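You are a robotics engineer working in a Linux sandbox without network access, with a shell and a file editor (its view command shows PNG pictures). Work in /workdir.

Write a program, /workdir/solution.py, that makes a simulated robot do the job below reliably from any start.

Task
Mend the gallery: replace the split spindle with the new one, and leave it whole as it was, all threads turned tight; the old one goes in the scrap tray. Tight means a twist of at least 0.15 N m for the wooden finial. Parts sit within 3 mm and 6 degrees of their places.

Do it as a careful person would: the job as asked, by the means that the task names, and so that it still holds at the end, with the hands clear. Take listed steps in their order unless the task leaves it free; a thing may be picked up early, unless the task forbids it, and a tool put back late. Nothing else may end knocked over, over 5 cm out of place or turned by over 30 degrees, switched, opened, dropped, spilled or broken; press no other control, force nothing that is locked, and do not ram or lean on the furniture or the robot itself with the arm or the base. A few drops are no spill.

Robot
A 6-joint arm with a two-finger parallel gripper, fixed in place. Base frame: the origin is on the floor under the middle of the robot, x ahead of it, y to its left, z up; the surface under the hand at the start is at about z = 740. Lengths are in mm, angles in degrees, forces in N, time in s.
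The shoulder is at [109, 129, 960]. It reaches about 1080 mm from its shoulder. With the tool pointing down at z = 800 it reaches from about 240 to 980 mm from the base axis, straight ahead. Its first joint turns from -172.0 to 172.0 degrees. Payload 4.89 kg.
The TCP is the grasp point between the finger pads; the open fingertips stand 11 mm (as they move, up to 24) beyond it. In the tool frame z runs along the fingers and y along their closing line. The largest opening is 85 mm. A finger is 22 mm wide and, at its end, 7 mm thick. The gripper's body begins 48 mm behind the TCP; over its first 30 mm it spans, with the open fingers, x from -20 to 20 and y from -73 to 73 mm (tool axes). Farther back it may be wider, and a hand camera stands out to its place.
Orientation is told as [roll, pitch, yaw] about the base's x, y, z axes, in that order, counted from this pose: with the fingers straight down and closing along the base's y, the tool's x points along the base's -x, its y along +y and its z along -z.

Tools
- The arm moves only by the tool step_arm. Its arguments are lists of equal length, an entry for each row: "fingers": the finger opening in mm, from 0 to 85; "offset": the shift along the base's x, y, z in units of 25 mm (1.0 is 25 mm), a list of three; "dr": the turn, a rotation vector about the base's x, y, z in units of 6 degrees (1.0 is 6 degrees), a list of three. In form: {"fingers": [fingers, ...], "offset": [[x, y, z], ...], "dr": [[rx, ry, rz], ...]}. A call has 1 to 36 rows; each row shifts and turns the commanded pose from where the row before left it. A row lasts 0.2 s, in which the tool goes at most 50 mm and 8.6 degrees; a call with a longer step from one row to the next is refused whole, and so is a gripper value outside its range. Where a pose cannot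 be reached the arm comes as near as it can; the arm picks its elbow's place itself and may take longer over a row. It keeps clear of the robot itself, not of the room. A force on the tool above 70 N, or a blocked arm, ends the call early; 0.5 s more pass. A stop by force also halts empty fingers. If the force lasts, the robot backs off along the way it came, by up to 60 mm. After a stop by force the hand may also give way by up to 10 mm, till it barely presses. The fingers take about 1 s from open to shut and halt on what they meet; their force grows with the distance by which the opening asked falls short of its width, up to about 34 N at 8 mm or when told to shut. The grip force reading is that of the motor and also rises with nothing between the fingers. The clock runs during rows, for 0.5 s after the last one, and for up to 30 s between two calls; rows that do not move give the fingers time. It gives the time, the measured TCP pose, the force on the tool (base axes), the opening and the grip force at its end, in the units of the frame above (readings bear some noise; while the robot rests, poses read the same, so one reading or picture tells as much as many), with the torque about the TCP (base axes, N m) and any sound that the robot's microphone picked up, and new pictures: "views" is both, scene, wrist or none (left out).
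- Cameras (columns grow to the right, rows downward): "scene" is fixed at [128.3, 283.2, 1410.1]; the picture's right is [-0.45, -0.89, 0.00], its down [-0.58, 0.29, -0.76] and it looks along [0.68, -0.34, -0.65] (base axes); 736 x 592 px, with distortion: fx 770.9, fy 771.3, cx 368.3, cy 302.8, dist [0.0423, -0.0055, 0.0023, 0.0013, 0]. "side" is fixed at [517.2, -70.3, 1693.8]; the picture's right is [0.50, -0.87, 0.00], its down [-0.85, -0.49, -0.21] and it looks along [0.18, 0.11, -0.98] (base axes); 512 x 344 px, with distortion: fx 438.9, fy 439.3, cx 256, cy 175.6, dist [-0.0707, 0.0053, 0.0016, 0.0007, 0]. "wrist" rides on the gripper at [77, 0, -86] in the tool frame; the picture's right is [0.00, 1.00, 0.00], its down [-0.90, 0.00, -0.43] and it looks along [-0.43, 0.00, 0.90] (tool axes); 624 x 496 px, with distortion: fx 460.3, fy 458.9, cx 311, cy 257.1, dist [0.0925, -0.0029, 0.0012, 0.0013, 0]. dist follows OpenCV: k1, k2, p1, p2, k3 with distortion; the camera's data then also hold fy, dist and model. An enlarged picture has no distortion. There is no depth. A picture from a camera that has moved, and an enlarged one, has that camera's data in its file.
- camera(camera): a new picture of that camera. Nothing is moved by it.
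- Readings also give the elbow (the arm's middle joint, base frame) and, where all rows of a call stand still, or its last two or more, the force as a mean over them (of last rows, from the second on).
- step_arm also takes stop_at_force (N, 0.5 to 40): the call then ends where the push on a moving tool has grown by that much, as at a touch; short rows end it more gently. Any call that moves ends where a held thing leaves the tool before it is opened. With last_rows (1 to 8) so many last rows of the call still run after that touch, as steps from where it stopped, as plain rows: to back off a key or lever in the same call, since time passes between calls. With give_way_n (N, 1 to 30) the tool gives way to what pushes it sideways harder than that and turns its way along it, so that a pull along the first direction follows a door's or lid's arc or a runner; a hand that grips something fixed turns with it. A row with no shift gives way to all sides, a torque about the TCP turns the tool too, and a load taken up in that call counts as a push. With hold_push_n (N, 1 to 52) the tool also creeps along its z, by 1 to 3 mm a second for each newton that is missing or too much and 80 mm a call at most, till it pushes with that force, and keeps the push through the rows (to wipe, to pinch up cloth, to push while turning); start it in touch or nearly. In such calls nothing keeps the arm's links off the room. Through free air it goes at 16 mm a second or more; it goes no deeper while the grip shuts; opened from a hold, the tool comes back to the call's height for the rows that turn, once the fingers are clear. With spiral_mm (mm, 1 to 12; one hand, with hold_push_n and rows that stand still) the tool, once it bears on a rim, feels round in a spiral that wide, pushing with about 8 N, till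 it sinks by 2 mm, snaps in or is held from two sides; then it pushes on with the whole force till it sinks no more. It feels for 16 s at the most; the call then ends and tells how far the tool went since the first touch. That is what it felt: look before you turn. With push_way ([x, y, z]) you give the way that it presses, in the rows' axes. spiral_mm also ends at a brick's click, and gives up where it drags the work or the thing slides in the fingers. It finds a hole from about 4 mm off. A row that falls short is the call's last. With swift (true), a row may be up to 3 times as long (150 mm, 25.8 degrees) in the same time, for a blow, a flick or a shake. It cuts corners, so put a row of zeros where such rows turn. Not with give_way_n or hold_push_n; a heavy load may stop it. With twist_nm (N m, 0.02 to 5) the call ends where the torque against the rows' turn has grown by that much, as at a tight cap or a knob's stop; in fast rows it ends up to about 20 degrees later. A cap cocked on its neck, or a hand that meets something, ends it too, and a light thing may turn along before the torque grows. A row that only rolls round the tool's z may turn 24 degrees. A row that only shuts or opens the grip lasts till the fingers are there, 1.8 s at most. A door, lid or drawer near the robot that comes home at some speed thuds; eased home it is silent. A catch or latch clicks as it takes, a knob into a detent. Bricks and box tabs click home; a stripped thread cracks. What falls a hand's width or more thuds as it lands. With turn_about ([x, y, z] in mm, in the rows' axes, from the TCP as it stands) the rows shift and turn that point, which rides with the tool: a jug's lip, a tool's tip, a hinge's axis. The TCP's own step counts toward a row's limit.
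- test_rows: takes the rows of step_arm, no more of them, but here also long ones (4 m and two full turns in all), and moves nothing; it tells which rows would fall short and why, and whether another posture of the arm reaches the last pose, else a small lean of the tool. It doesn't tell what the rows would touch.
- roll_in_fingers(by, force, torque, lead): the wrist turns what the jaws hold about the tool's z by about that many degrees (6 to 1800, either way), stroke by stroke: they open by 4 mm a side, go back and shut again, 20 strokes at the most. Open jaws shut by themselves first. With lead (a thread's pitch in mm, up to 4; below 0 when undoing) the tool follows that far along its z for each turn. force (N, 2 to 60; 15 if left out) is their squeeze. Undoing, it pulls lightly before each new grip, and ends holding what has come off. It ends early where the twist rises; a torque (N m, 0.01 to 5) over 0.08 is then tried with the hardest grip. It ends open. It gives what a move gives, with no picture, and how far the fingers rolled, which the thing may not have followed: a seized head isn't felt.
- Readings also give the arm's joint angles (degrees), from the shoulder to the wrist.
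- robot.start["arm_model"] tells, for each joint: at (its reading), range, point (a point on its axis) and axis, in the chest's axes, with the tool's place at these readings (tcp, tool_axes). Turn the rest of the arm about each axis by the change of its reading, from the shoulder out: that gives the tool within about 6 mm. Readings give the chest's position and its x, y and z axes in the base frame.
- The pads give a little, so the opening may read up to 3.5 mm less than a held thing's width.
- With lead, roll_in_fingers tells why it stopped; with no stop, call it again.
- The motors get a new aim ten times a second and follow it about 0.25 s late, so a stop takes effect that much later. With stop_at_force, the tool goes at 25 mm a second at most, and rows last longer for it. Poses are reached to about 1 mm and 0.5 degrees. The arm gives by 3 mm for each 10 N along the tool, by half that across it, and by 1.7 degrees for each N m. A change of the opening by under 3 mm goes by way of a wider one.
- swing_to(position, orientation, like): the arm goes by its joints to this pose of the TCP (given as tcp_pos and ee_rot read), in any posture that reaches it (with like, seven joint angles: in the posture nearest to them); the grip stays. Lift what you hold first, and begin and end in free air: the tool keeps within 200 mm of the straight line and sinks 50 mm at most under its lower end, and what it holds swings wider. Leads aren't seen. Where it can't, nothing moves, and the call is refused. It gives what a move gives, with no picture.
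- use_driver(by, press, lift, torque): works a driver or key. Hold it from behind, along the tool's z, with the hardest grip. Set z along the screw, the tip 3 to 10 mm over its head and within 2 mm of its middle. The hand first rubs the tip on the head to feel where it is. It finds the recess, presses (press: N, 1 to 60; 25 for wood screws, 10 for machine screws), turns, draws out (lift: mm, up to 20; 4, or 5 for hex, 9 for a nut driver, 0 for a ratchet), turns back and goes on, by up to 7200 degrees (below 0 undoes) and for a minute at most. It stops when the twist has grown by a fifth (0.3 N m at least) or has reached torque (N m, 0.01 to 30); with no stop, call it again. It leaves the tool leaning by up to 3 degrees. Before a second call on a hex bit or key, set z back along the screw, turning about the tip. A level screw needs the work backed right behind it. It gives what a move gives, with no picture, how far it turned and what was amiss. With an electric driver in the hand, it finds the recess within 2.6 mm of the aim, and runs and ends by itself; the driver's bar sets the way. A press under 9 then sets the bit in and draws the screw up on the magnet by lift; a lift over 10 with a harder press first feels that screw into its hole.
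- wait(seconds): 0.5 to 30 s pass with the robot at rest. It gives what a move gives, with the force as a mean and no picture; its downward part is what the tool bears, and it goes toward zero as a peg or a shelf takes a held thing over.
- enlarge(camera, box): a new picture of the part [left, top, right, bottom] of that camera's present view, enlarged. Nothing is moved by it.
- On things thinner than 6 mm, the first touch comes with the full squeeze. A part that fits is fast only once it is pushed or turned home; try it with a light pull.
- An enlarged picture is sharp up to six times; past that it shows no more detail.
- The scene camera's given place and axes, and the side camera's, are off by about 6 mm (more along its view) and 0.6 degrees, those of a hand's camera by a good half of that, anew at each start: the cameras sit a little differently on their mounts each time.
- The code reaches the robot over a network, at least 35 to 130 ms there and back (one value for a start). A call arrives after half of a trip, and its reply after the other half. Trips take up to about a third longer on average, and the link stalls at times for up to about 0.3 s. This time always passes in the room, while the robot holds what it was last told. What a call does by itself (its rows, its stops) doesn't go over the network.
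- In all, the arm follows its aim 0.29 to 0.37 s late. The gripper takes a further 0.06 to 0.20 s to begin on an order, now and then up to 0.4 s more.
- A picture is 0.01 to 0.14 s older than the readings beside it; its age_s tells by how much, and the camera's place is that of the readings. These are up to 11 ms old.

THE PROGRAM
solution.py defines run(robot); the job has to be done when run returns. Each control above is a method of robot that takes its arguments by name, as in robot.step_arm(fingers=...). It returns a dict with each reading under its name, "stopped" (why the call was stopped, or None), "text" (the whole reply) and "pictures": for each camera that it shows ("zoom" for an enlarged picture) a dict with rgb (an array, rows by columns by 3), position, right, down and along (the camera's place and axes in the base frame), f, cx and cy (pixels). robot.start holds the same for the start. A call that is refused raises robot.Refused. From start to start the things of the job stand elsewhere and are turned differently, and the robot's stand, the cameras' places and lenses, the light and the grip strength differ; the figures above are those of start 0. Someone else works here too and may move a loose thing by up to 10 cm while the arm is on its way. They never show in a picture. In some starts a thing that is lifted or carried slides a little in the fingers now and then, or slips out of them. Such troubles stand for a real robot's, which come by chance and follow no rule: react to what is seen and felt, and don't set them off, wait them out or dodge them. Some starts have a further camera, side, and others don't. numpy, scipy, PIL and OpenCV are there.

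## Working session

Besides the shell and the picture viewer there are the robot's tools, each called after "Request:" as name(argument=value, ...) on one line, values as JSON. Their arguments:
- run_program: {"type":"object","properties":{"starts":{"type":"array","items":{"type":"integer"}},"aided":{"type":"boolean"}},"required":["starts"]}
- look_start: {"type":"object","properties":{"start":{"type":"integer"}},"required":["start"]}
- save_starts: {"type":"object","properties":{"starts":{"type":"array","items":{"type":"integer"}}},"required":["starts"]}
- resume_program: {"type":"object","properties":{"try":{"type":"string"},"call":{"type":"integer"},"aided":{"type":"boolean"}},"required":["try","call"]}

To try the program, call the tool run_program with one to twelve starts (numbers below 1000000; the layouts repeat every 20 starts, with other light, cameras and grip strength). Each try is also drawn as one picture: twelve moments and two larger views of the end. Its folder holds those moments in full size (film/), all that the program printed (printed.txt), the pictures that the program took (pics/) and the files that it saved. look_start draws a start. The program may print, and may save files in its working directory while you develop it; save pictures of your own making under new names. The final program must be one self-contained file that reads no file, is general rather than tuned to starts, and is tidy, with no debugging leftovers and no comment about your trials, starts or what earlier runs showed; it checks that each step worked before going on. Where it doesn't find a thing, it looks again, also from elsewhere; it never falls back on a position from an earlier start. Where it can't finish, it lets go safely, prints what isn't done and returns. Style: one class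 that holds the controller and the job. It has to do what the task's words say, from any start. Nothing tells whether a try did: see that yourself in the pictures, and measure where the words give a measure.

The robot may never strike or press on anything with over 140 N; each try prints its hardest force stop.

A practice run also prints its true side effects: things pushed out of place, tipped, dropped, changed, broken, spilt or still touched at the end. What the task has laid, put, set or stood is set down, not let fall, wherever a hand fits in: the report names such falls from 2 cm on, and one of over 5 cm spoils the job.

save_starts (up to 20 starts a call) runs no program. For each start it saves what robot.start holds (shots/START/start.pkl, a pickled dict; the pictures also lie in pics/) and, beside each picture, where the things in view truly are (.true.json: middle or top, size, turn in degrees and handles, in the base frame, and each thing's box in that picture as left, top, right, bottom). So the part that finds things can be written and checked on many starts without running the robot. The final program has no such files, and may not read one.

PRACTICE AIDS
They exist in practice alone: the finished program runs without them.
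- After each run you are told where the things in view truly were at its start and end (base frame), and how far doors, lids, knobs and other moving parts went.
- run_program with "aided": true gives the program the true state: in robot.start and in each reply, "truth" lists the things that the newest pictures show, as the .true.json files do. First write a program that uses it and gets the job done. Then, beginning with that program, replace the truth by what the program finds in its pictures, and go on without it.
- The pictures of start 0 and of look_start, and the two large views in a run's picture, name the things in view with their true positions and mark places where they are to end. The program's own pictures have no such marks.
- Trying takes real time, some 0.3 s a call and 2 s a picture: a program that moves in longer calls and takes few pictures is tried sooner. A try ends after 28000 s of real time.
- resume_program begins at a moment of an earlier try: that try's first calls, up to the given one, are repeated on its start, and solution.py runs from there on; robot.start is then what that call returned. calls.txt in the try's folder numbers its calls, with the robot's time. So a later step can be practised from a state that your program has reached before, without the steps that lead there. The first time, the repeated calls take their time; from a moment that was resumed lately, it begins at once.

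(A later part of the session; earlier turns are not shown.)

```bash
cd /workdir && cat src/c_vision.py
```

```text
# ------------------------------------------------------------------ vision

def camera_of(picture):
    camera = np.eye(4)
    camera[:3] = np.column_stack([picture[key] for key in ("right", "down", "along", "position")])
    camera[:3, :3] = Rotation.from_matrix(camera[:3, :3]).as_matrix()
    return camera


def make_view(picture, camera):
    """An undistorted picture, its colours relative to the grey around, and the camera's pose."""
    rgb = picture["rgb"].astype(np.float32)
    lens = np.array([[picture["f"], 0, picture["cx"]],
                     [0, picture.get("fy", picture["f"]), picture["cy"]], [0, 0, 1]], float)
    hidden = np.zeros(rgb.shape[:2], np.uint8)
    if picture.get("dist") is not None:
        maps = cv2.initUndistortRectifyMap(lens, np.array(picture["dist"], float), None, lens,
                                           rgb.shape[1::-1], cv2.CV_32FC1)
        rgb = cv2.remap(rgb, *maps, cv2.INTER_CUBIC, borderMode=cv2.BORDER_REPLICATE).clip(0, 255)
        hidden = cv2.remap(hidden, *maps, cv2.INTER_NEAREST, borderValue=1)
    hidden[:2] = hidden[-2:] = hidden[:, :2] = hidden[:, -2:] = 1

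    rgb = cv2.GaussianBlur(rgb, (0, 0), 0.8)
    logs = np.log(rgb + 5)
    warm, red = logs[..., 0] - logs[..., 2], logs[..., 0] - logs[..., 1]
    dull = (warm < 0.5) & (rgb[..., 1] >= np.percentile(rgb[..., 1][warm < 0.5], 60))
    cast = np.median(warm[dull])
    return SimpleNamespace(
        lens=lens, pose=camera, hidden=hidden, rgb=rgb, wood=warm - cast > 0.58,
        warm=warm - cast, red=red - np.median(red[dull]),
        light=logs[..., 1] - np.median(logs[..., 1][dull]),
        chroma=rgb[..., 0] - np.float32(np.exp(cast)) * rgb[..., 2])


def to_pixels(view, local):
    """Pixels of points given in the camera's frame."""
    depth = np.maximum(local[..., 2:], 1.0)
    return local[..., :2] / depth * np.diag(view.lens)[:2] + view.lens[:2, 2]


def project(view, points):
    return to_pixels(view, apply(inv(view.pose), points))


def on_level(view, pixel, z):
    """Where a pixel's ray meets the height z."""
    ray = view.pose[:3, :3] @ inv(view.lens) @ np.append(pixel, 1.0)
    return view.pose[:3, 3] + ray * (z - view.pose[2, 3]) / min(ray[2], -1e-3)


def sample(image, pixels, outside=0.0):
    """An image's values at any array of pixels."""
    count = pixels.size // 2
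    flat = np.zeros((-(-max(count, 1) // 1024) * 1024, 2), np.float32)
    flat[:count] = pixels.reshape(-1, 2).clip(-9, 9000)
    values = cv2.remap(np.asarray(image, np.float32), flat.reshape(-1, 1024, 2), None,
                       cv2.INTER_LINEAR, borderValue=outside)
    return values.ravel()[:count].reshape(pixels.shape[:-1])


def grown(mask, by):
    disc = cv2.getStructuringElement(cv2.MORPH_ELLIPSE, (2 * by + 1, 2 * by + 1))
    return cv2.dilate(mask.astype(np.uint8), disc) > 0


def hulls(view, shape, frame):
    """The corners of each piece's outline, as points of the shape and as pixels."""
    to_camera = inv(view.pose) @ frame
    for piece in shape:
        local = apply(to_camera, piece)
        if local[:, 2].min() > 5:
            pixels = to_pixels(view, local)
            order = cv2.convexHull(pixels.astype(np.float32), returnPoints=False).ravel()
            yield piece[order], pixels[order]


def silhouette(view, shape, frame=np.eye(4)):
    mask = np.zeros(view.hidden.shape, np.uint8)
    for _, pixels in hulls(view, shape, frame):
        cv2.fillConvexPoly(mask, np.round(pixels * 8).astype(np.int32), 1, shift=3)
    return mask > 0


def outline(view, shape, frame, cover):
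    """Points of a shape that lie on its visible outline, with their normals in the picture."""
    points, normals = [np.zeros((0, 3))], [np.zeros((0, 2))]
    for corners, pixels in hulls(view, shape, frame):
        sides = np.roll(pixels, -1, 0) - pixels
        lengths = norm(sides, axis=1) + 1e-6
        ends = np.cumsum(lengths)
        along = np.arange(1.5, min(ends[-1], 9000), 3.0)
        side = np.searchsorted(ends, along)
        back = ((ends[side] - along) / lengths[side])[:, None]
        points.append(corners[side] * back + np.roll(corners, -1, 0)[side] * (1 - back))
        normals.append((sides[:, ::-1] * (1, -1) / lengths[:, None])[side])
    points, normals = np.vstack(points), np.vstack(normals)
    pixels = project(view, apply(frame, points))
    own = silhouette(view, shape, frame)
    free = sample(cover, pixels, 1) == 0
    for step in (2.0, 4.0):
        free &= sample(own, pixels + step * normals) < 0.3
    return points[free], normals[free]


def wood_edges(view, pixels, normals, reach):
    """The nearest clear step from wood to something else along each normal."""
    steps = np.arange(-reach - 3, reach + 3.1, 0.5)
    rays = pixels[:, None] + steps[:, None] * normals[:, None]
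    chroma, warm = sample(view.chroma, rays), sample(view.warm, rays)
    fall = chroma[:, 4:-8] - chroma[:, 8:-4]
    offsets = steps[6:-6]
    fitting = (warm[:, :-12] > 0.5) & (warm[:, 12:] < 0.55) & (sample(view.hidden, rays, 1)[:, 12:] == 0)
    best = np.argmax(fall * fitting * np.exp(-0.5 * (offsets / reach) ** 2), 1)
    near = np.abs(offsets - offsets[best][:, None]) <= 1.5
    rows = np.arange(len(best))
    weights = np.maximum(fall - 0.5 * fall[rows, best][:, None], 0) * near + 1e-9
    found = fitting[rows, best] & (fall[rows, best] > 4)
    return pixels + ((weights @ offsets) / weights.sum(1))[:, None] * normals, found


def fit(views, shape, start, spread, reaches=(8, 4, 2.5, 2.5), others=(), axes=np.eye(4),
        mount_spread=np.zeros(6)):
    """Fit a shape's outline to the wood in the views.

    spread says how far the shape may be off along and about the axes, mount_spread the same for
    the camera (0 holds that axis). others is the shape of the wood around it. The views take the
    new mount. Returns the pose and the share of the outline that lies on an edge.
    """
    pivot = axes.copy()
    pivot[:3, 3] = apply(start, middle(shape))
    rest = inv(pivot) @ start
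    scale = np.concatenate([spread, mount_spread, [1.0]])
    free = scale > 0
    values = np.zeros(13)
    cameras = [view.pose for view in views]
    covers = [grown(view.hidden | silhouette(view, others), 3) for view in views]
    share = 0.0

    def misses(scaled, matches):
        values[free] = scaled * scale[free]
        frame, mount = pivot @ nudge(values[:6]) @ rest, nudge(values[6:12])
        return np.concatenate([
            np.sum((to_pixels(view, apply(inv(camera @ mount) @ frame, points)) - edges) * normals, 1)
            + values[12] for view, camera, (points, normals, edges) in zip(views, cameras, matches)])

    def costs(scaled, matches, reach):
        miss = misses(scaled, matches)
        return np.concatenate([miss / np.sqrt(1 + (miss / (0.3 * reach)) ** 2), 1.5 * scaled])

    for reach in reaches:
        frame, matches, count = pivot @ nudge(values[:6]) @ rest, [], 0
        for view, cover in zip(views, covers):
            points, normals = outline(view, shape, frame, cover)
            edges, found = wood_edges(view, project(view, apply(frame, points)), normals, reach)
            matches.append((points[found], normals[found], edges[found]))
            count += len(points)
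        if sum(len(match[0]) for match in matches) < 12:
            return start, 0.0
        best = least_squares(costs, values[free] / scale[free], args=(matches, reach), max_nfev=25)
        share = np.sum(np.abs(misses(best.x, matches)) < 1.5) / count
        for view, camera in zip(views, cameras):
            view.pose = camera @ nudge(values[6:12])
    return pivot @ nudge(values[:6]) @ rest, share


def overlap(view, shape, frame, others=()):
    """How well a shape's silhouette agrees with the wood at and around it, from 0 to 1."""
    own = silhouette(view, shape, frame)
    margin = int(np.clip(8 * view.lens[0, 0] / norm(frame[:3, 3] - view.pose[:3, 3]), 3, 25))
    region = grown(own, margin) & ~grown(view.hidden | silhouette(view, others), 2)
    return np.sum(own & view.wood & region) / (np.sum((own | view.wood) & region) + 20)


def match(view, image, probes, weights, centres, yaws, count=1):
    """Scores and poses, well apart and the best first, of weighted probe points on an image."""
    to_camera = inv(view.pose)
    local = apply(to_camera, centres).astype(np.float32)
    table = []
    for yaw in yaws:
        offsets = (probes @ (to_camera @ pose(yaw=yaw))[:3, :3].T).astype(np.float32)
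        table.append(sample(image, to_pixels(view, local[:, None] + offsets)) @ weights)
    scores, turns, found = np.max(table, 0), np.argmax(table, 0), []
    while len(found) < count and np.isfinite(scores.max()):
        best = scores.argmax()
        found.append((scores[best], pose(centres[best], yaws[turns[best]])))
        scores[norm(centres - centres[best], axis=1) < 50] = -np.inf
    return found


def around(point, radius, step):
    offsets = np.arange(-radius, radius + 1e-6, step)
    return lattice(offsets, offsets, [0]) + point


def spot_gallery(view, centres, yaws, leeway=0):
    """The gallery's pose as one view shows it, and how sure that is. The camera's height may be off by leeway."""
    wood = np.clip((view.warm - 0.4) / 0.6, 0, 1).astype(np.float32)
    size = view.lens[0, 0] / max(view.pose[2, 3] - TABLE_Z, 150) * 0.8
    thin = cv2.GaussianBlur(wood, (0, 0), 4 * size) - cv2.GaussianBlur(wood, (0, 0), 40 * size)
    centres = centres[sample(thin, project(view, centres + (0, 0, RAIL_Z + 7))) > 0.1]
    if not len(centres):
        return None, 0.0
    probes = np.vstack([lattice(np.linspace(-122, 122, 11), [0], [22, RAIL_Z + 7]),
                        lattice(POSTS, [0], [50, 70, 90, FINIAL_Z + 12, FINIAL_Z + 22])])
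    best = (None, 0.0)
    for _, start in match(view, thin, probes, np.ones(len(probes)), centres, yaws, 12):
        frame, share = fit([view], GALLERY, start, (15, 15, leeway, 0, 0, 6), (12 * size, 6 * size, 3))
        quality = share * overlap(view, GALLERY, frame)
        best = max(best, (shifted(frame, (TABLE_Z - frame[2, 3]) * UP), quality), key=second)
    frame, quality = best
    if frame is not None and frame[:3, 1] @ frame[:3, 3] < 0:
        frame = frame @ pose(yaw=180)
    return frame, quality


def against_table(view, gallery):
    """Warmth, redness and lightness relative to the table in front of the gallery."""
    pixels = project(view, apply(gallery, solid((-170, 400), (-170, -50), (0, 0), 8)))
    pixels = pixels[sample(view.hidden, pixels, 1) == 0]
    if len(pixels) < 60:
        return view.warm, view.red, view.light
    light = sample(view.light, pixels)
    pixels = pixels[(light >= np.median(light)) & (sample(view.warm, pixels) < 0.4) | (light == light.max())]
    return [image - np.median(sample(image, pixels)) for image in (view.warm, view.red, view.light)]


def spot_tray(view, gallery):
    """The tray's pose as one view shows it, and how sure that is."""
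    warm, _, light = against_table(view, gallery)
    hidden = view.hidden | grown(view.wood, 2)
    steel = np.clip(-warm / 0.3 - light / 1.2, 0, 1) * (warm < 0.1) * (light < -0.1)
    steel = np.where(hidden, 0.45, steel)
    half_x, half_y, height = TRAY_SIZE

    def border(margin, z):
        xs, ys = (-half_x - margin, half_x + margin), (-half_y - margin, half_y + margin)
        return np.vstack([lattice(xs, np.linspace(*ys, 13)[1:-1], [z]),
                          lattice(np.linspace(*xs, 9)[1:-1], ys, [z])])

    inside = np.vstack([border(-3, height - 2), border(-8, 4), border(-25, 4)])
    outside = np.vstack([border(7, height), border(7, 0), border(18, height / 2)])
    probes = np.vstack([inside, outside])
    weights = np.concatenate([np.ones(len(inside)), -np.ones(len(outside))]) / len(inside)
    centres = apply(gallery, solid((-300, 450), (-260, 160), (0, 0), 10))
    _, rough = match(view, steel, probes, weights, centres, np.arange(0, 180, 10))[0]
    blue = -warm - 0.1 * light
    view = SimpleNamespace(**{**vars(view), "hidden": hidden, "warm": 4 * blue, "chroma": 150 * blue})
    frame, share = max((fit([view], TRAY, rough @ pose((0, along, 0)), (10, 10, 0, 0, 0, 6), (20, 10, 5, 3))
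                        for along in (0, -20, 20)), key=second)
    pixels = project(view, apply(frame, probes))
    seen, values = sample(hidden, pixels, 1) == 0, sample(steel, pixels)
    if seen.mean() < 0.45:
        return frame, 0.0
    contrast = values[seen & (weights > 0)].mean() - values[seen & (weights < 0)].mean()
    return frame, min(contrast, share - 0.15)


def spot_leaflet(view, gallery):
    """The pose of the edge at which the table behind the gallery gives way to paper, and how sure that is."""
    step = np.diff(project(view, apply(gallery, [(0, 150, 0), (0, 153, 0)])), axis=0)[0]
    pixels = np.dstack(np.indices(view.hidden.shape)[::-1])
    paper = view.light - 2 * view.warm
    near, far = ([sample(paper, pixels + side * k * step) for k in (1, 1.7, 4)] for side in (-1, 1))
    edge = np.clip((np.median(far, 0) - np.max(near[:2], 0)) / 0.5, 0, 1) - 0.2
    edge[grown(view.hidden | silhouette(view, GALLERY, gallery), 8)] = 0
    probes = lattice(np.linspace(-LEAFLET_WIDTH / 2, LEAFLET_WIDTH / 2, 70), [0], [0])
    centres = apply(gallery, lattice(np.arange(-150, 300, 8), np.arange(70, 330, 2), [0]))
    return match(view, edge, probes, np.full(70, 1 / 70), centres, bearing(gallery[:, 0]) + np.arange(-24, 25))[0]


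def leaflet_room(views, gallery):
    """The room that the leaflet takes as it leans back; if its foot isn't seen, all that it may take."""
    sureness, foot = max((spot_leaflet(view, gallery) for view in views), key=first)
    if sureness < 0.33:
        foot = gallery @ pose((100, LEAFLET_NEAREST + 1, 0))
    xs = np.linspace(-0.75, 0.75, 61) * LEAFLET_WIDTH
    xs = xs[apply(inv(gallery) @ foot, lattice(xs, [0], [0]))[:, 1] > LEAFLET_NEAREST]
    return bounds(block(xs, (-3, 300), (0, 300)), foot @ pose(roll=-LEAFLET_LEAN))


def bare_table(view, gallery):
    """The mask of what has the table's colour and smoothness."""
    warm, red, light = against_table(view, gallery)
    bare = (warm > -0.11) & (warm < 0.25) & (np.abs(red) < 0.1) & (light > -0.75) & (light < 0.4)
    grain = np.abs(cv2.GaussianBlur(view.light, (0, 0), 1.5) - cv2.GaussianBlur(view.light, (0, 0), 4))
    return bare & (cv2.GaussianBlur(grain, (0, 0), 5) < 0.011) & (view.hidden == 0)


def hole_depth(view, rail, x):
    """How much less like wood the rail's upper face is at x than round it; nan where it isn't seen."""
    rims = [apply(rail, lathe([(13.5, radius)] * 2)[0] + (x, 0, 0)) for radius in (1.5, 6.5)]
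    inner, outer = (np.median(sample(np.where(view.hidden, np.nan, view.chroma), project(view, rim), np.nan))
                    for rim in rims)
    return 1 - inner / max(outer, 5.0)


def view_for(part, view):
    """The view in which only a part's own colour counts as wood; the split spindle is dark red."""
    if not part.dark:
        return view
    tint = cv2.morphologyEx(view.red - 0.2 * view.warm, cv2.MORPH_CLOSE, np.ones((7, 7), np.uint8))
    return SimpleNamespace(**{**vars(view), "warm": 3.5 * tint, "chroma": 100 * tint, "wood": tint > 0.16})


def settle(view, part, frame, pixel, level):
    """Shift a pose to a height at which the part's silhouette is centred on a pixel."""
    target = on_level(view, pixel, level)
    frame = shifted(frame, target - apply(frame, part.middle))
    own = np.argwhere(silhouette(view, part.shape, frame) & ~view.hidden.astype(bool))
    if norm(target) > 1500 or not len(own):
        return frame, 0
    return shifted(frame, target - on_level(view, own.mean(0)[::-1], level)), len(own)


def spot(view, part, others):
    """Poses at which a view seems to show a loose part, each after its quality, the best first."""
    loose = view.wood & ~grown(view.hidden | silhouette(view, others), 3)
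    _, labels, stats, centres = cv2.connectedComponentsWithStats(loose.astype(np.uint8))
    found = []
    for label in 1 + np.argsort(-stats[1:, cv2.CC_STAT_AREA])[:14]:
        area, pixel = stats[label, cv2.CC_STAT_AREA], centres[label]
        if area < 40:
            break
        long_side = 5 * np.linalg.eigh(np.cov(np.nonzero(labels == label)[::-1]))[1][:, 1]
        heading = bearing(on_level(view, pixel + long_side, TABLE_Z) - on_level(view, pixel - long_side, TABLE_Z))
        options = []
        for posture in postures(part, heading):
            level = apply(posture, part.middle)[2]
            frame, size = settle(view, part, posture, pixel, level)
            if not 0.25 * size < area < 3.5 * size:
                continue
            starts = [(frame, 0)]
            if area > 1.2 * size:
                raised = min((view.pose[2, 3] - level) * (1 - np.sqrt(size / area)), STUD_TOP)
                starts.append((settle(view, part, posture, pixel, level + raised)[0], 15))
            for frame, leeway in starts:
                frame, share = fit([view], part.shape, frame, (8, 8, leeway, 0, 0, 6), (10, 5, 3), others)
                quality = 0.7 * overlap(view, part.shape, frame, others) + 0.3 * share
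                options.append((quality - leeway / 300, frame))
        if options:
            found.append(max(options, key=first))
    return sorted((item for item in found if item[0] > 0.5), key=first, reverse=True)
```

```bash
cd /workdir && cat src/d_motion.py
```

```text
# ----------------------------------------------------------------- the job

class GalleryMender:
    """Drives the robot through the repair. A step that goes wrong raises RuntimeError."""

    def __init__(self, robot):
        self.robot = robot
        self.reading = robot.start
        self.shoulder = (np.array(robot.start["chest position"], float)
                         + np.array(robot.start["arm_model"]["point"][0]) @ np.array(robot.start["chest axes"]))
        self.aim = self.hand()
        self.doubt = np.array([1.0, 1.0, 1.0, 0.1, 0.1, 0.1])
        self.fingers = float(np.clip(robot.start["opening"], 0, 85))
        self.span = 0.0
        self.mount = inv(self.aim) @ camera_of(robot.start["pictures"]["wrist"])
        self.gallery = self.tray = self.tray_home = self.table = self.leaflet = None
        self.rail = self.old = self.new = self.held = self.in_hand = None
        self.finials, self.parts, self.fixed_wood, self.fixtures, self.blocked = [], [], [], [], []

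    # ---- moving

    def hand(self):
        roll, pitch, yaw = self.reading["ee_rot"]
        return pose(self.reading["tcp_pos"], yaw, pitch, roll)

    def force(self):
        return np.array(self.reading.get("mean force") or self.reading["force"], float)

    def note(self, reply, noise, unknown):
        """Take in a reply and bring the estimate of the commanded pose up to date.

        Rows count from the commanded pose, which the readings show only with noise and with the
        arm's give. unknown marks the axes along which the call has left it at an unknown place.
        """
        self.reading = reply
        hand = self.hand()
        give = 0.15 * (self.force() + hand[:3, 2] * (self.force() @ hand[:3, 2]))
        error = np.concatenate([hand[:3, 3] - give - self.aim[:3, 3], turn_between(self.aim, hand)])
        noise = np.array([noise] * 3 + [0.3] * 3)
        self.doubt += np.where(unknown | (np.abs(error) > 4 * noise + 1.5), 1e6, 0.001)
        gain = self.doubt / (self.doubt + noise ** 2)
        self.doubt *= 1 - gain
        point = self.aim[:3, 3] + (gain * error)[:3]
        self.aim = nudge(np.concatenate([STILL, (gain * error)[3:]])) @ self.aim
        self.aim[:3, 3] = point
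        if self.held is not None:
            self.held.pose = hand @ self.in_hand
            if reply["opening"] < self.span - 7 or "left the tool" in (reply["stopped"] or ""):
                part, self.held = self.held, None
                part.state = "lost"
                raise RuntimeError(f"the {part.name} slipped from the fingers")

    def send(self, poses, **options):
        """Run rows through these poses. Returns why they were stopped, or None."""
        for done in range(0, len(poses), 36):
            rows = [self.aim] + poses[done:done + 36]
            shifts = np.array([b[:3, 3] - a[:3, 3] for a, b in zip(rows, rows[1:])])
            turns = np.array([turn_between(a, b) for a, b in zip(rows, rows[1:])])
            reply = self.robot.step_arm(fingers=[self.fingers] * len(shifts),
                                        offset=(shifts / 25).round(5).tolist(),
                                        dr=(turns / 6).round(5).tolist(), **options)
            steps = np.abs(np.hstack([shifts, turns])).max(0)
            speed = norm(steps[:3])
            unknown = (steps > 0.3) & bool(reply["stopped"]) | ("hold_push_n" in options or "give_way_n" in options)
            self.aim = rows[-1].copy()
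            self.note(reply, 0.5 + speed / 20 if speed > 0.3 else 1.5, unknown)
            if reply["stopped"]:
                return reply["stopped"]
        return None

    def way(self, start, goal, speed):
        """Poses from one to the other that keep within the arm's reach and the last joint's range."""
        rolls = [roll_of(self.shoulder, hand) for hand in (start, goal)]
        lean = np.degrees(np.arccos(min(start[:3, 2] @ goal[:3, 2], 1.0)))
        fewest = int(max(norm(goal[:3, 3] - start[:3, 3]) / speed, np.hypot(rolls[1] - rolls[0], lean) / 8)) + 1
        for count in range(fewest, 3 * fewest + 9):
            poses = [start]
            for share in np.linspace(0, 1, count + 1)[1:]:
                blend = (1 - share) * start + share * goal
                hand = hand_at(self.shoulder, blend[:3, 3], blend[:3, 2], np.interp(share, (0, 1), rolls))
                poses.append(drawn_in(self.shoulder, hand))
            if all(norm(turn_between(a, b)) < 8.3 and norm(a[:3, 3] - b[:3, 3]) < 49
                   for a, b in zip(poses, poses[1:])):
                return poses[1:]
        raise RuntimeError("the arm can't go that way")

    def move(self, goal, speed=45.0, rest=0, **options):
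        """A straight move through free air."""
        poses = self.way(self.aim, goal, speed)
        stopped = self.send(poses + poses[-1:] * rest, **options)
        if stopped or norm(self.aim[:3, 3] - poses[-1][:3, 3]) > 8:
            raise RuntimeError(f"a move fell short: {stopped}")

    def heading(self, frame):
        return bearing(frame[:3, 3] - self.shoulder)

    def face(self, heading):
        """Turn the whole arm about its first joint toward a heading, as far as it goes."""
        by = wrap(heading - self.heading(self.aim))
        turns = np.linspace(0, by, int(abs(by) / 3) + 2)[1:]
        stopped = self.send([pose(self.shoulder, turn) @ pose(-self.shoulder) @ self.aim for turn in (*turns, by)])
        if stopped:
            raise RuntimeError(f"the arm met something: {stopped}")

    def rise(self, by, speed=20.0, **options):
        self.move(shifted(self.aim, by * UP), speed, **options)

    def touch(self, depth, force, speed=3.0):
        """Go down until something is felt; True if it was."""
        return bool(self.send(self.way(self.aim, shifted(self.aim, -depth * UP), speed), stop_at_force=force))

    def roll(self, by, step=23.9, **options):
        count = int(np.ceil(abs(by) / step))
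        return self.send([self.aim @ pose(yaw=by * (k + 1) / count) for k in range(count)], **options)

    def set_fingers(self, opening):
        self.fingers = float(opening)
        self.send([self.aim])

    def open_fingers(self):
        self.set_fingers(self.span + PLAY)

    def press(self, force, spiral):
        """Push down and feel round until the held part has sunk into its place."""
        self.send([self.aim] * 5, hold_push_n=force, spiral_mm=spiral, push_way=[0, 0, -1])

    # ---- keeping clear

    def obstacles(self, but=None, tray=True):
        boxes = [self.leaflet, *self.fixtures]
        boxes += [bounds(part.shape, part.pose) for part in self.parts
                  if part is not but and part.state in ("placed", "loose")]
        if tray and self.tray is not None:
            x, y, z = TRAY_SIZE
            walls = [block((-x, x), (side * y, side * (y - 5)), (0, z)) for side in (-1, 1)]
            walls += [block((side * x, side * (x - 5)), (-y, y), (0, z)) for side in (-1, 1)]
            boxes += [bounds(wall, self.tray) for wall in walls]
        return boxes

    def body(self, hand, opening, laden=True):
        """Points that fill the hand and what it holds."""
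        points = hand_points(self.shoulder, hand, opening)
        if self.held is None or not laden:
            return points
        return np.vstack([points, apply(hand @ self.in_hand, self.held.filling)])

    def clearance(self, hand, opening, boxes, backs=WAY_IN, laden=True, sink=1.0):
        """How far the hand stays from the obstacles on its way in to a pose; 0 if it can't go there."""
        if tilt_of(hand) > MOST_LEAN or not in_reach(self.shoulder, hand):
            return 0.0
        if any(norm((hand - other)[:3, 3]) < 6 and norm(turn_between(hand, other)) < 20 for other in self.blocked):
            return 0.0
        gap = 999.0 * (hand_points(self.shoulder, hand, opening)[:, 2].min() > TABLE_Z - sink)
        for back in backs:
            if gap > 0:
                gap = min(gap, distance(self.body(backed(hand, back), opening, laden), boxes))
        return gap

    def travel(self, goal, rest=0):
        """Go up as far as need be, across, and down to the goal."""
        boxes = self.obstacles()
        lowest = max(self.aim[2, 3], goal[2, 3])
        opening = max(self.fingers, self.reading["opening"])
        best = (-1.0, None, None)
        for height in np.arange(lowest, max(lowest, TABLE_Z + 380) + 1, 15):
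            start, end = (drawn_in(self.shoulder, shifted(hand, (height - hand[2, 3]) * UP))
                          for hand in (self.aim, goal))
            points = np.vstack([self.body(hand, opening) for hand in [start] + self.way(start, end, 15)])
            best = max(best, (min(distance(points, boxes), points[:, 2].min() - TABLE_Z), start, end), key=first)
            if best[0] > 14:
                break
        gap, start, end = best
        if gap < 3:
            raise RuntimeError("no free way for the hand")
        speed = 45.0 if self.held is None else 30.0
        for stop in [hand for hand, low in ((start, self.aim), (end, goal)) if hand[2, 3] > low[2, 3] + 1] + [goal]:
            points = np.vstack([self.body(hand, opening) for hand in self.way(self.aim, stop, 15)])
            guard = {"stop_at_force": 15} if distance(points, boxes) < 8 else {}
            self.move(stop, 5 if guard else speed, rest if stop is goal else 0, **guard)

    # ---- looking

    def look(self):
        view = make_view(self.robot.camera(camera="wrist")["pictures"]["wrist"], self.hand() @ self.mount)
        view.hidden |= silhouette(view, finger_shape(self.reading["opening"]), self.hand())
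        return view

    def look_from(self, hand):
        if self.held is None:
            self.fingers = 85.0
        self.travel(hand, rest=1)
        return self.look()

    def fixed_views(self):
        for name in self.robot.start["pictures"]:
            if name != "wrist":
                picture = self.robot.camera(camera=name)["pictures"][name]
                yield make_view(picture, camera_of(picture))

    def lookout(self, point, height, aside):
        """A pose of the hand from which its camera looks down on a point of the table."""
        boxes = self.obstacles()
        facing, outward = bearing(self.gallery[:, 1]), bearing(point - self.shoulder)
        for yaw, back, pitch in ((facing, 0, 0), (facing, 50, 0), (outward, 50, 0), (facing, 110, -15),
                                 (outward, 110, -15), (facing, 190, -30), (outward, 190, -30)):
            hand = pose((point[0], point[1], TABLE_Z + height), yaw) @ pose(np.add(aside, (-back, 0, 0)), pitch=pitch)
            if self.clearance(hand, 85, boxes, backs=[0]) > 14:
                return hand
        return None

    def views_of(self, points, height, asides=(STILL,)):
        for point in points:
            for aside in asides:
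                hand = self.lookout(point, height, aside)
                if hand is not None:
                    yield self.look_from(hand)

    def sweep(self, near):
        """Points from above which the whole work place is seen, the nearest first."""
        return sorted(apply(self.gallery, lattice((-160, 70, 300), (-130, 10), [0])), key=lambda p: norm(p - near))

    def wood_around(self, part):
        return self.fixed_wood + [piece for other in self.parts if other is not part and other.state != "lost"
                                  for piece in placed(other.shape, other.pose)]
```

```bash
cd /workdir && sed -n 1,330p src/e_job.py
```

```text
    # ---- finding things

    def rough_gallery(self):
        """The gallery's place from the fixed cameras, or else from a sweep with the wrist camera."""
        centres, yaws = around((0, 0, TABLE_Z), 1100, 8), np.arange(0, 180, 4)
        for heading in self.heading(self.aim) + np.array([0, 30, -30, 60, -60, 90, -90]):
            self.face(heading)
            frame, quality = max((spot_gallery(view, centres, yaws) for view in [*self.fixed_views(), self.look()]),
                                 key=second)
            if quality > 0.55:
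                return frame
        raise RuntimeError("the gallery is not to be seen")

    def survey(self):
        """Find the gallery, calibrate the wrist camera on it and note what stands around."""
        self.fingers = 85.0
        if self.aim[2, 3] < TABLE_Z + 335:
            self.rise(TABLE_Z + 335 - self.aim[2, 3])
        rough = self.rough_gallery()
        self.face(self.heading(rough @ SURVEY[0]))
        views = []
        for hand in SURVEY:
            if in_reach(self.shoulder, rough @ hand):
                self.move(rough @ hand, rest=1)
                views.append(self.look())
                if len(views) == 1:
                    rough, quality = spot_gallery(views[0], around(rough[:3, 3], 60, 3),
                                                  bearing(rough[:, 0]) + np.arange(-6, 7, 2), leeway=10)
                    if quality < 0.4:
                        raise RuntimeError("the gallery is not where it seemed to be")
        camera = views[0].pose
        gallery, share = fit(views, GALLERY, rough, (10, 10, 3, 0, 0, 2), (24, 12, 6, 3, 2.5),
                             mount_spread=(5, 5, 10, 0.6, 0.6, 0.6))
        if share < 0.7:
            raise RuntimeError("the views of the gallery disagree")
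        self.mount = self.mount @ inv(camera) @ views[0].pose
        self.gallery, self.leaflet = gallery, leaflet_room(views[:2], gallery)
        self.take_stock(self.split_slot(views))
        self.table = self.map_table(views + list(self.views_of([apply(gallery, (250, -100, 0))], 300)))
        self.find_spare(views[:1])
        self.insist_on_tray()
        self.tray_home = self.tray[:3, 3]

    def spindle_shades(self, views):
        """How light each slot's spindle is, compared with the others."""
        shades = []
        for x in SLOTS:
            points = apply(self.gallery, lattice((x - 3.5, x + 3.5), [0], SLOT_Z + np.r_[26:44:2, 66:74:2]))
            values = np.concatenate([sample(np.where(view.hidden, np.nan, view.light), project(view, points), np.nan)
                                     for view in views if view.pose[2, 2] > -0.6])
            shades.append(np.nanmedian(values))
        return np.array(shades) - np.median(shades)

    def split_slot(self, views):
        shades = self.spindle_shades(views)
        if not shades.min() < -0.4:
            raise RuntimeError("no spindle looks split")
        return SLOTS[shades.argmin()]

    def take_stock(self, slot):
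        gallery = self.gallery
        self.finials = [new_part(f"{side} finial", FINIAL_KIND, gallery @ pose((x, 0, FINIAL_Z)))
                        for side, x in zip(("left", "right"), POSTS)]
        self.rail = new_part("hand rail", RAIL_KIND, gallery @ pose((0, 0, RAIL_Z)))
        self.old = new_part("split spindle", SPINDLE_KIND, gallery @ pose((slot, 0, SLOT_Z)), dark=True)
        self.new = new_part("new spindle", SPINDLE_KIND, self.old.home)
        self.new.state = "lost"
        self.parts = self.finials + [self.rail, self.old, self.new]
        sound = [placed(SPINDLE, pose((x, 0, SLOT_Z))) for x in SLOTS if x != slot]
        self.fixed_wood = placed(FRAME + sum(sound, []), gallery)
        bodies, pegs = [shape[:-3] for shape in sound], [shape[-2:] for shape in sound]
        self.fixtures = [bounds(shape, gallery) for shape in bodies + pegs + [
            block((-156, 156), (-42, 42), (0, 10)), block((-146, 146), (-19, 19), (0, 30)),
            *(block((x - 11, x + 11), (-11, 11), (0, RAIL_Z)) for x in POSTS),
            *(block((x - 3, x + 3), (-3, 3), (0, STUD_TOP)) for x in POSTS)]]

    def map_table(self, views):
        """The outline of the table: what is seen of it in front of the gallery, carried on to the back."""
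        xs, ys = np.arange(-400, 600, 5.0), np.arange(-400, 60, 5.0)
        points = apply(self.gallery, lattice(xs, ys, [0]))
        bare = np.any([sample(bare_table(view, self.gallery), project(view, points)) > 0.9
                       for view in views if view.pose[2, 2] < -0.7], 0).reshape(len(xs), len(ys))
        wide = cv2.morphologyEx(bare.astype(np.uint8), cv2.MORPH_OPEN, np.ones((8, 8), np.uint8))
        if wide.sum() < 200:
            raise RuntimeError("no free table is to be seen")
        front = points[wide.ravel() > 0]
        return cv2.convexHull(np.vstack([front, front + 250 * self.gallery[:3, 1]])[:, :2].astype(np.float32))

    def on_table(self, points):
        """How far within the outline of the table all the points lie."""
        return min(cv2.pointPolygonTest(self.table, point[:2].tolist(), True) for point in points)

    def find_spare(self, views):
        self.locate(self.new, views)
        x, y, z = self.new.pose[:3, 3]
        if tilt_of(self.new.pose) < 12:
            self.fixtures.append(bounds(block((-28, 28), (-28, 28), (0, z - TABLE_Z + TENON)),
                                        pose((x, y, TABLE_Z), bearing(self.gallery[:, 0]))))

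    def tray_places(self):
        """Where to look for the tray, and from how high: where it was, where it seems to be, everywhere."""
        if self.tray is not None:
            yield self.tray[:3, 3], 190
        for view in self.fixed_views():
            yield spot_tray(view, self.gallery)[0][:3, 3], 260
        for point in self.sweep(self.hand()[:3, 3]):
            yield point, 260

    def find_tray(self):
        """Bring the tray's pose up to date; True if it was seen."""
        for point, height in self.tray_places():
            for _ in range(3):
                view = next(self.views_of([point], height), None)
                if view is None:
                    break
                if self.held is not None:
                    view.hidden |= grown(silhouette(view, self.held.shape, self.held.pose), 8)
                frame, quality = spot_tray(view, self.gallery)
                if quality < 0.42:
                    break
                if norm(frame[:3, 3] - point) < 30:
                    self.tray = frame
                    return True
                point = frame[:3, 3]
        return False

    def insist_on_tray(self):
        if not self.find_tray():
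            raise RuntimeError("the scrap tray is not to be seen")

    def locate(self, part, seen=()):
        """Find a loose part: at its last known place first, then all over the work place.

        Where that fails, it may lie at a place on record for another part, so those are checked.
        """
        last = apply(part.pose, part.middle)
        others = self.wood_around(part)
        on_end = part.shape is RAIL and abs(part.pose[2, 0]) > 0.9
        if part.state == "loose" and (on_end or self.measure(part, part.pose, others)):
            return
        if not seen and norm((part.pose - part.home)[:2, 3]) < 40 and self.measure(part, part.home, others):
            return
        part.state, unlikely = "lost", []
        for view in chain(seen, self.views_of([last] + self.sweep(last), 290)):
            for quality, guess in spot(view_for(part, view), part, others)[:3]:
                centre = [apply(guess, part.middle)]
                if self.on_table(centre) < -15 or distance(centre, [self.leaflet]) == 0:
                    unlikely.append((quality, guess))
                elif self.measure(part, guess, others):
                    return
        if any(self.measure(part, guess, others) for _, guess in sorted(unlikely, key=first)[:-5:-1]):
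            return
        for other in self.parts:
            if other.state == "loose" and not self.measure(other, other.pose, self.wood_around(other)):
                other.state = "lost"
        raise RuntimeError(f"the {part.name} is not to be seen")

    def judge(self, part, views, start, others):
        """How well a part fits the views when it starts from a pose and has to rest on something, and where."""
        corners = corners_of(part.shape)
        for _ in range(3):
            frame, share = fit(views, part.shape, start, (8, 8, 8, 8, 8, 8), (14, 8, 4, 2.5), others)
            if share > 0.9 or norm(apply(frame, corners) - apply(start, corners), axis=1).max() < 10:
                break
            start = frame
        cover = np.median([overlap(view, part.shape, frame, others) for view in views])
        lowest = apply(frame, np.vstack(part.shape))[:, 2].min() - TABLE_Z
        borne = lowest < 12 or distance(apply(frame, part.filling), self.obstacles(but=part)) < 8
        return min(share, cover + 0.2) * (borne and lowest > -6), frame

    def measure(self, part, guess, others):
        """Fit a part to views from above a guess; True if it is there."""
        views = [view_for(part, view) for view in self.views_of([apply(guess, part.middle)], 200, TRIPOD)]
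        if len(views) < 2:
            return False
        starts = [guess] + [frame for view in views[1:] for _, frame in spot(view, part, others)[:1]]
        quality, frame = best = max((self.judge(part, views, start, others) for start in starts), key=first)
        if quality < 0.97:
            heading = bearing(frame[:, 0 if part.shape is RAIL else 2])
            starts = [shifted(posture, apply(frame, part.middle) * (1, 1, 0)) for posture in postures(part, heading)]
            quality, frame = max(best, *(self.judge(part, views, start, others) for start in starts), key=first)
        if quality < 0.72:
            return False
        if tilt_of(frame) < 5:
            frame = fit(views, part.shape, pose(frame[:3, 3], bearing(frame[:, 0])), (3, 3, 2, 0, 0, 2),
                        (3, 2.5), others)[0]
        if part.shape is RAIL:
            face_up, face_down = sorted((frame, frame @ pose((0, 0, 14), roll=180)), key=tilt_of)
            depths = np.array([hole_depth(view, face_up, x) for view in views for x in SLOTS])
            frame = face_down if np.sum(depths > 0.3) > np.sum(depths < 0.3) else face_up
            frame = frame @ pose(yaw=180 * (frame[:3, 0] @ part.pose[:3, 0] < 0))
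        part.pose, part.state = frame, "loose"
        return True

    # ---- taking and setting down

    def come_down(self, part, hand, width, play=PLAY):
        """Bring the open fingers round a part, the last stretch by feel, and see that it is still there.

        A part that seemed gone, but was then measured at the same place, is taken to be there.
        A pose that the hand is kept from stays on record as blocked.
        """
        self.span = width
        self.set_fingers(width + play)
        self.travel(backed(hand, 45), rest=1)
        place = apply(part.pose, part.middle)
        unsure = part.state == "loose" and norm(place - part.missed_at) > 4
        gone = unsure and overlap(view_for(part, self.look()), part.shape, part.pose, self.wood_around(part)) < 0.5
        if not gone:
            self.move(backed(hand, 25), 10)
            self.blocked.append(hand)
            self.move(hand, 5, stop_at_force=8)
            self.blocked.pop()
        if unsure and not gone and part.shape is RAIL and tilt_of(part.pose) < 12 and place[2] < TABLE_Z + 50:
            view = self.look()
            gone = any(max(hole_depth(view, part.pose, x + off) for off in (-2, 0, 2)) < 0.27 for x in POSTS)
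        if gone:
            part.state, part.missed_at = "lost", place
            raise RuntimeError(f"the {part.name} has been moved")

    def close_on(self, part):
        self.set_fingers(0)
        if self.reading["grasp_force"] < 15:
            self.set_fingers(0)
        if abs(self.reading["opening"] - self.span) > 3.5:
            self.open_fingers()
            raise RuntimeError(f"the fingers missed the {part.name}")

    def hold(self, part, hand):
        self.held, self.in_hand, part.state = part, inv(hand), "held"

    def best_grip(self, part):
        """The most useful way to take a part that has room, and the fingers' play; None if there is none."""
        boxes = self.obstacles(but=part)
        for ways, play in product(grips(part, part.pose), (PLAY, TIGHT_PLAY)):
            best = (2.0, None)
            for frame, grip in ways:
                gap = self.clearance(frame @ grip.hand, grip.width + play, boxes)
                if gap > best[0] and self.clearance(frame @ grip.hand, grip.width, boxes, backs=[0]) > 0:
                    best = (gap, (frame, grip, play))
                if best[0] > 6:
                    break
            if best[1] is not None:
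                return best[1]
        return None

    def pick(self, part, frame, grip, play):
        self.come_down(part, frame @ grip.hand, grip.width, play)
        self.close_on(part)
        felt = (inv(frame @ grip.hand) @ self.hand())[:3, 3]
        self.hold(part, grip.hand @ pose(felt * (1, 0, 1)))
        if part.shape is RAIL and norm(frame[:3, 3] - part.home[:3, 3]) < 25:
            self.rise(STUD_TOP - RAIL_Z + 12, 2, give_way_n=1.5, stop_at_force=15)
        else:
            self.move(backed(self.aim, TENON + 5 if part.shape is SPINDLE else 25), 4, stop_at_force=15)

    def stroke(self, hand, depth, shift, lift=0):
        """Lower the shut fingers to a pose and on by feel, lift them off what they met, and push."""
        self.set_fingers(0)
        self.travel(shifted(hand, 25 * UP))
        if self.touch(25 + depth, 2, 1.5) and lift:
            self.rise(lift, 3)
        self.send(self.way(self.aim, shifted(self.aim, shift), 3), stop_at_force=12)
        self.move(shifted(self.aim, -2 * shift / norm(shift)), 3)
        self.rise(40, 8)

    def ways_out(self, part, boxes):
        """Level shifts that would bring a part into the open, each after the room that it gains."""
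        filling = apply(part.pose, part.filling)
        room = distance(filling, boxes)
        for heading in bearing(self.gallery[:, 0]) + np.arange(0, 360, 15):
            way = pose(yaw=heading)[:3, 0]
            gain, length = max((min(2 * distance(filling + length / 2 * way, boxes),
                                    distance(filling + length * way, boxes)) - room, length)
                               for length in (10, 16, 23, 30, 45))
            if gain > 2 and self.on_table(apply(part.pose, corners_of(part.shape)) + 2 * length * way) > 0:
                yield gain, length * way

    def draw_out(self, part):
        """Draw a part out of a tight place with the tip of the shut fingers, from behind it or from on top."""
        boxes, options = self.obstacles(but=part), []
        tips = list(product((True, False), (0, 12, 25, 40), ((0, 11), (180, 11), (90, 7), (-90, 7))))
        for gain, shift in self.ways_out(part, boxes):
            ahead = pose(apply(part.pose, part.middle), bearing(shift))
            local = apply(inv(ahead) @ part.pose, part.filling)
            rear, _, top = np.abs(local[np.abs(local[:, 1]) < 12]).max(0)
            for behind, lean, (turn, half) in tips:
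                edge = (-rear - 3, 0, top - 4) if behind else (7, 0, top - 1)
                hand = ahead @ pose(edge, pitch=lean) @ pose((-half, 0, fingertip(0)), turn)
                if all(self.clearance(shifted(hand, by), 0, boxes) > 1 for by in (STILL, shift)):
                    options.append((min(gain, 30) + 12 * behind - lean / 6, hand, top - 4, shift, 3 * behind))
        if not options:
            raise RuntimeError(f"there is no room to take the {part.name}")
        self.stroke(*max(options, key=first)[1:])

    def push_tray(self, part):
        """Push the tray a little away from a part, from inside; True if there was room for that."""
        points, box = apply(part.pose, part.filling), [bounds(TRAY, self.tray)]
        if distance(points, box) > 20 or distance([apply(part.pose, part.middle)], box) == 0:
            return False
        boxes, options = self.obstacles(tray=False), []
        for side, length, turn in product(range(4), (35, 22), (90, -90, 0, 180)):
            ahead, reach, across = self.tray @ pose(yaw=90 * side), TRAY_SIZE[side % 2], TRAY_SIZE[1 - side % 2]
            shift = length * ahead[:3, 0]
            moved = shifted(self.tray, shift)
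            gain = distance(points, [bounds(TRAY, moved)]) - distance(points, box)
            swept = apply(ahead, solid((reach + 4, reach + length), (-across, across), (2, 26), 8))
            hand = ahead @ pose((reach - 11 - (7 if turn % 180 else 11), 0, 14 + fingertip(0)), turn)
            push = shift + 2 * ahead[:3, 0]
            if (gain > 5 and norm(moved[:3, 3] - self.tray_home) < TRAY_LEEWAY and self.on_table([moved[:3, 3]]) > 30
                    and distance(swept, boxes) > 1
                    and all(self.clearance(shifted(hand, by), 0, boxes) > 3 for by in (STILL, push))):
                options.append((gain + turn % 180 / 90, hand, 0, push))
        if options:
            self.stroke(*max(options, key=first)[1:])
        return bool(options)

    def check_grip(self):
        """See whether the held part has clearly sunk or tipped between the fingers, and allow for it."""
        part, hand = self.held, self.hand()
        spread = (0, 1, 6, 0, 4, 0) if part.shape is RAIL else (1.5, 1, 6, 0, 3, 0)
        frame, share = fit([view_for(part, self.look())], part.shape, part.pose, spread, (16, 8, 4, 3),
                           self.wood_around(part), hand)
        ends = apply(frame, corners_of(part.shape)) - apply(part.pose, corners_of(part.shape))
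        if share > 0.6 and (ends[:, 2].mean() < -3 or norm(ends, axis=1).max() > (5 if share > 0.95 else 10)):
            part.pose, self.in_hand = frame, inv(hand) @ frame

    def let_go(self):
        part, self.held = self.held, None
        part.state = "loose"
```

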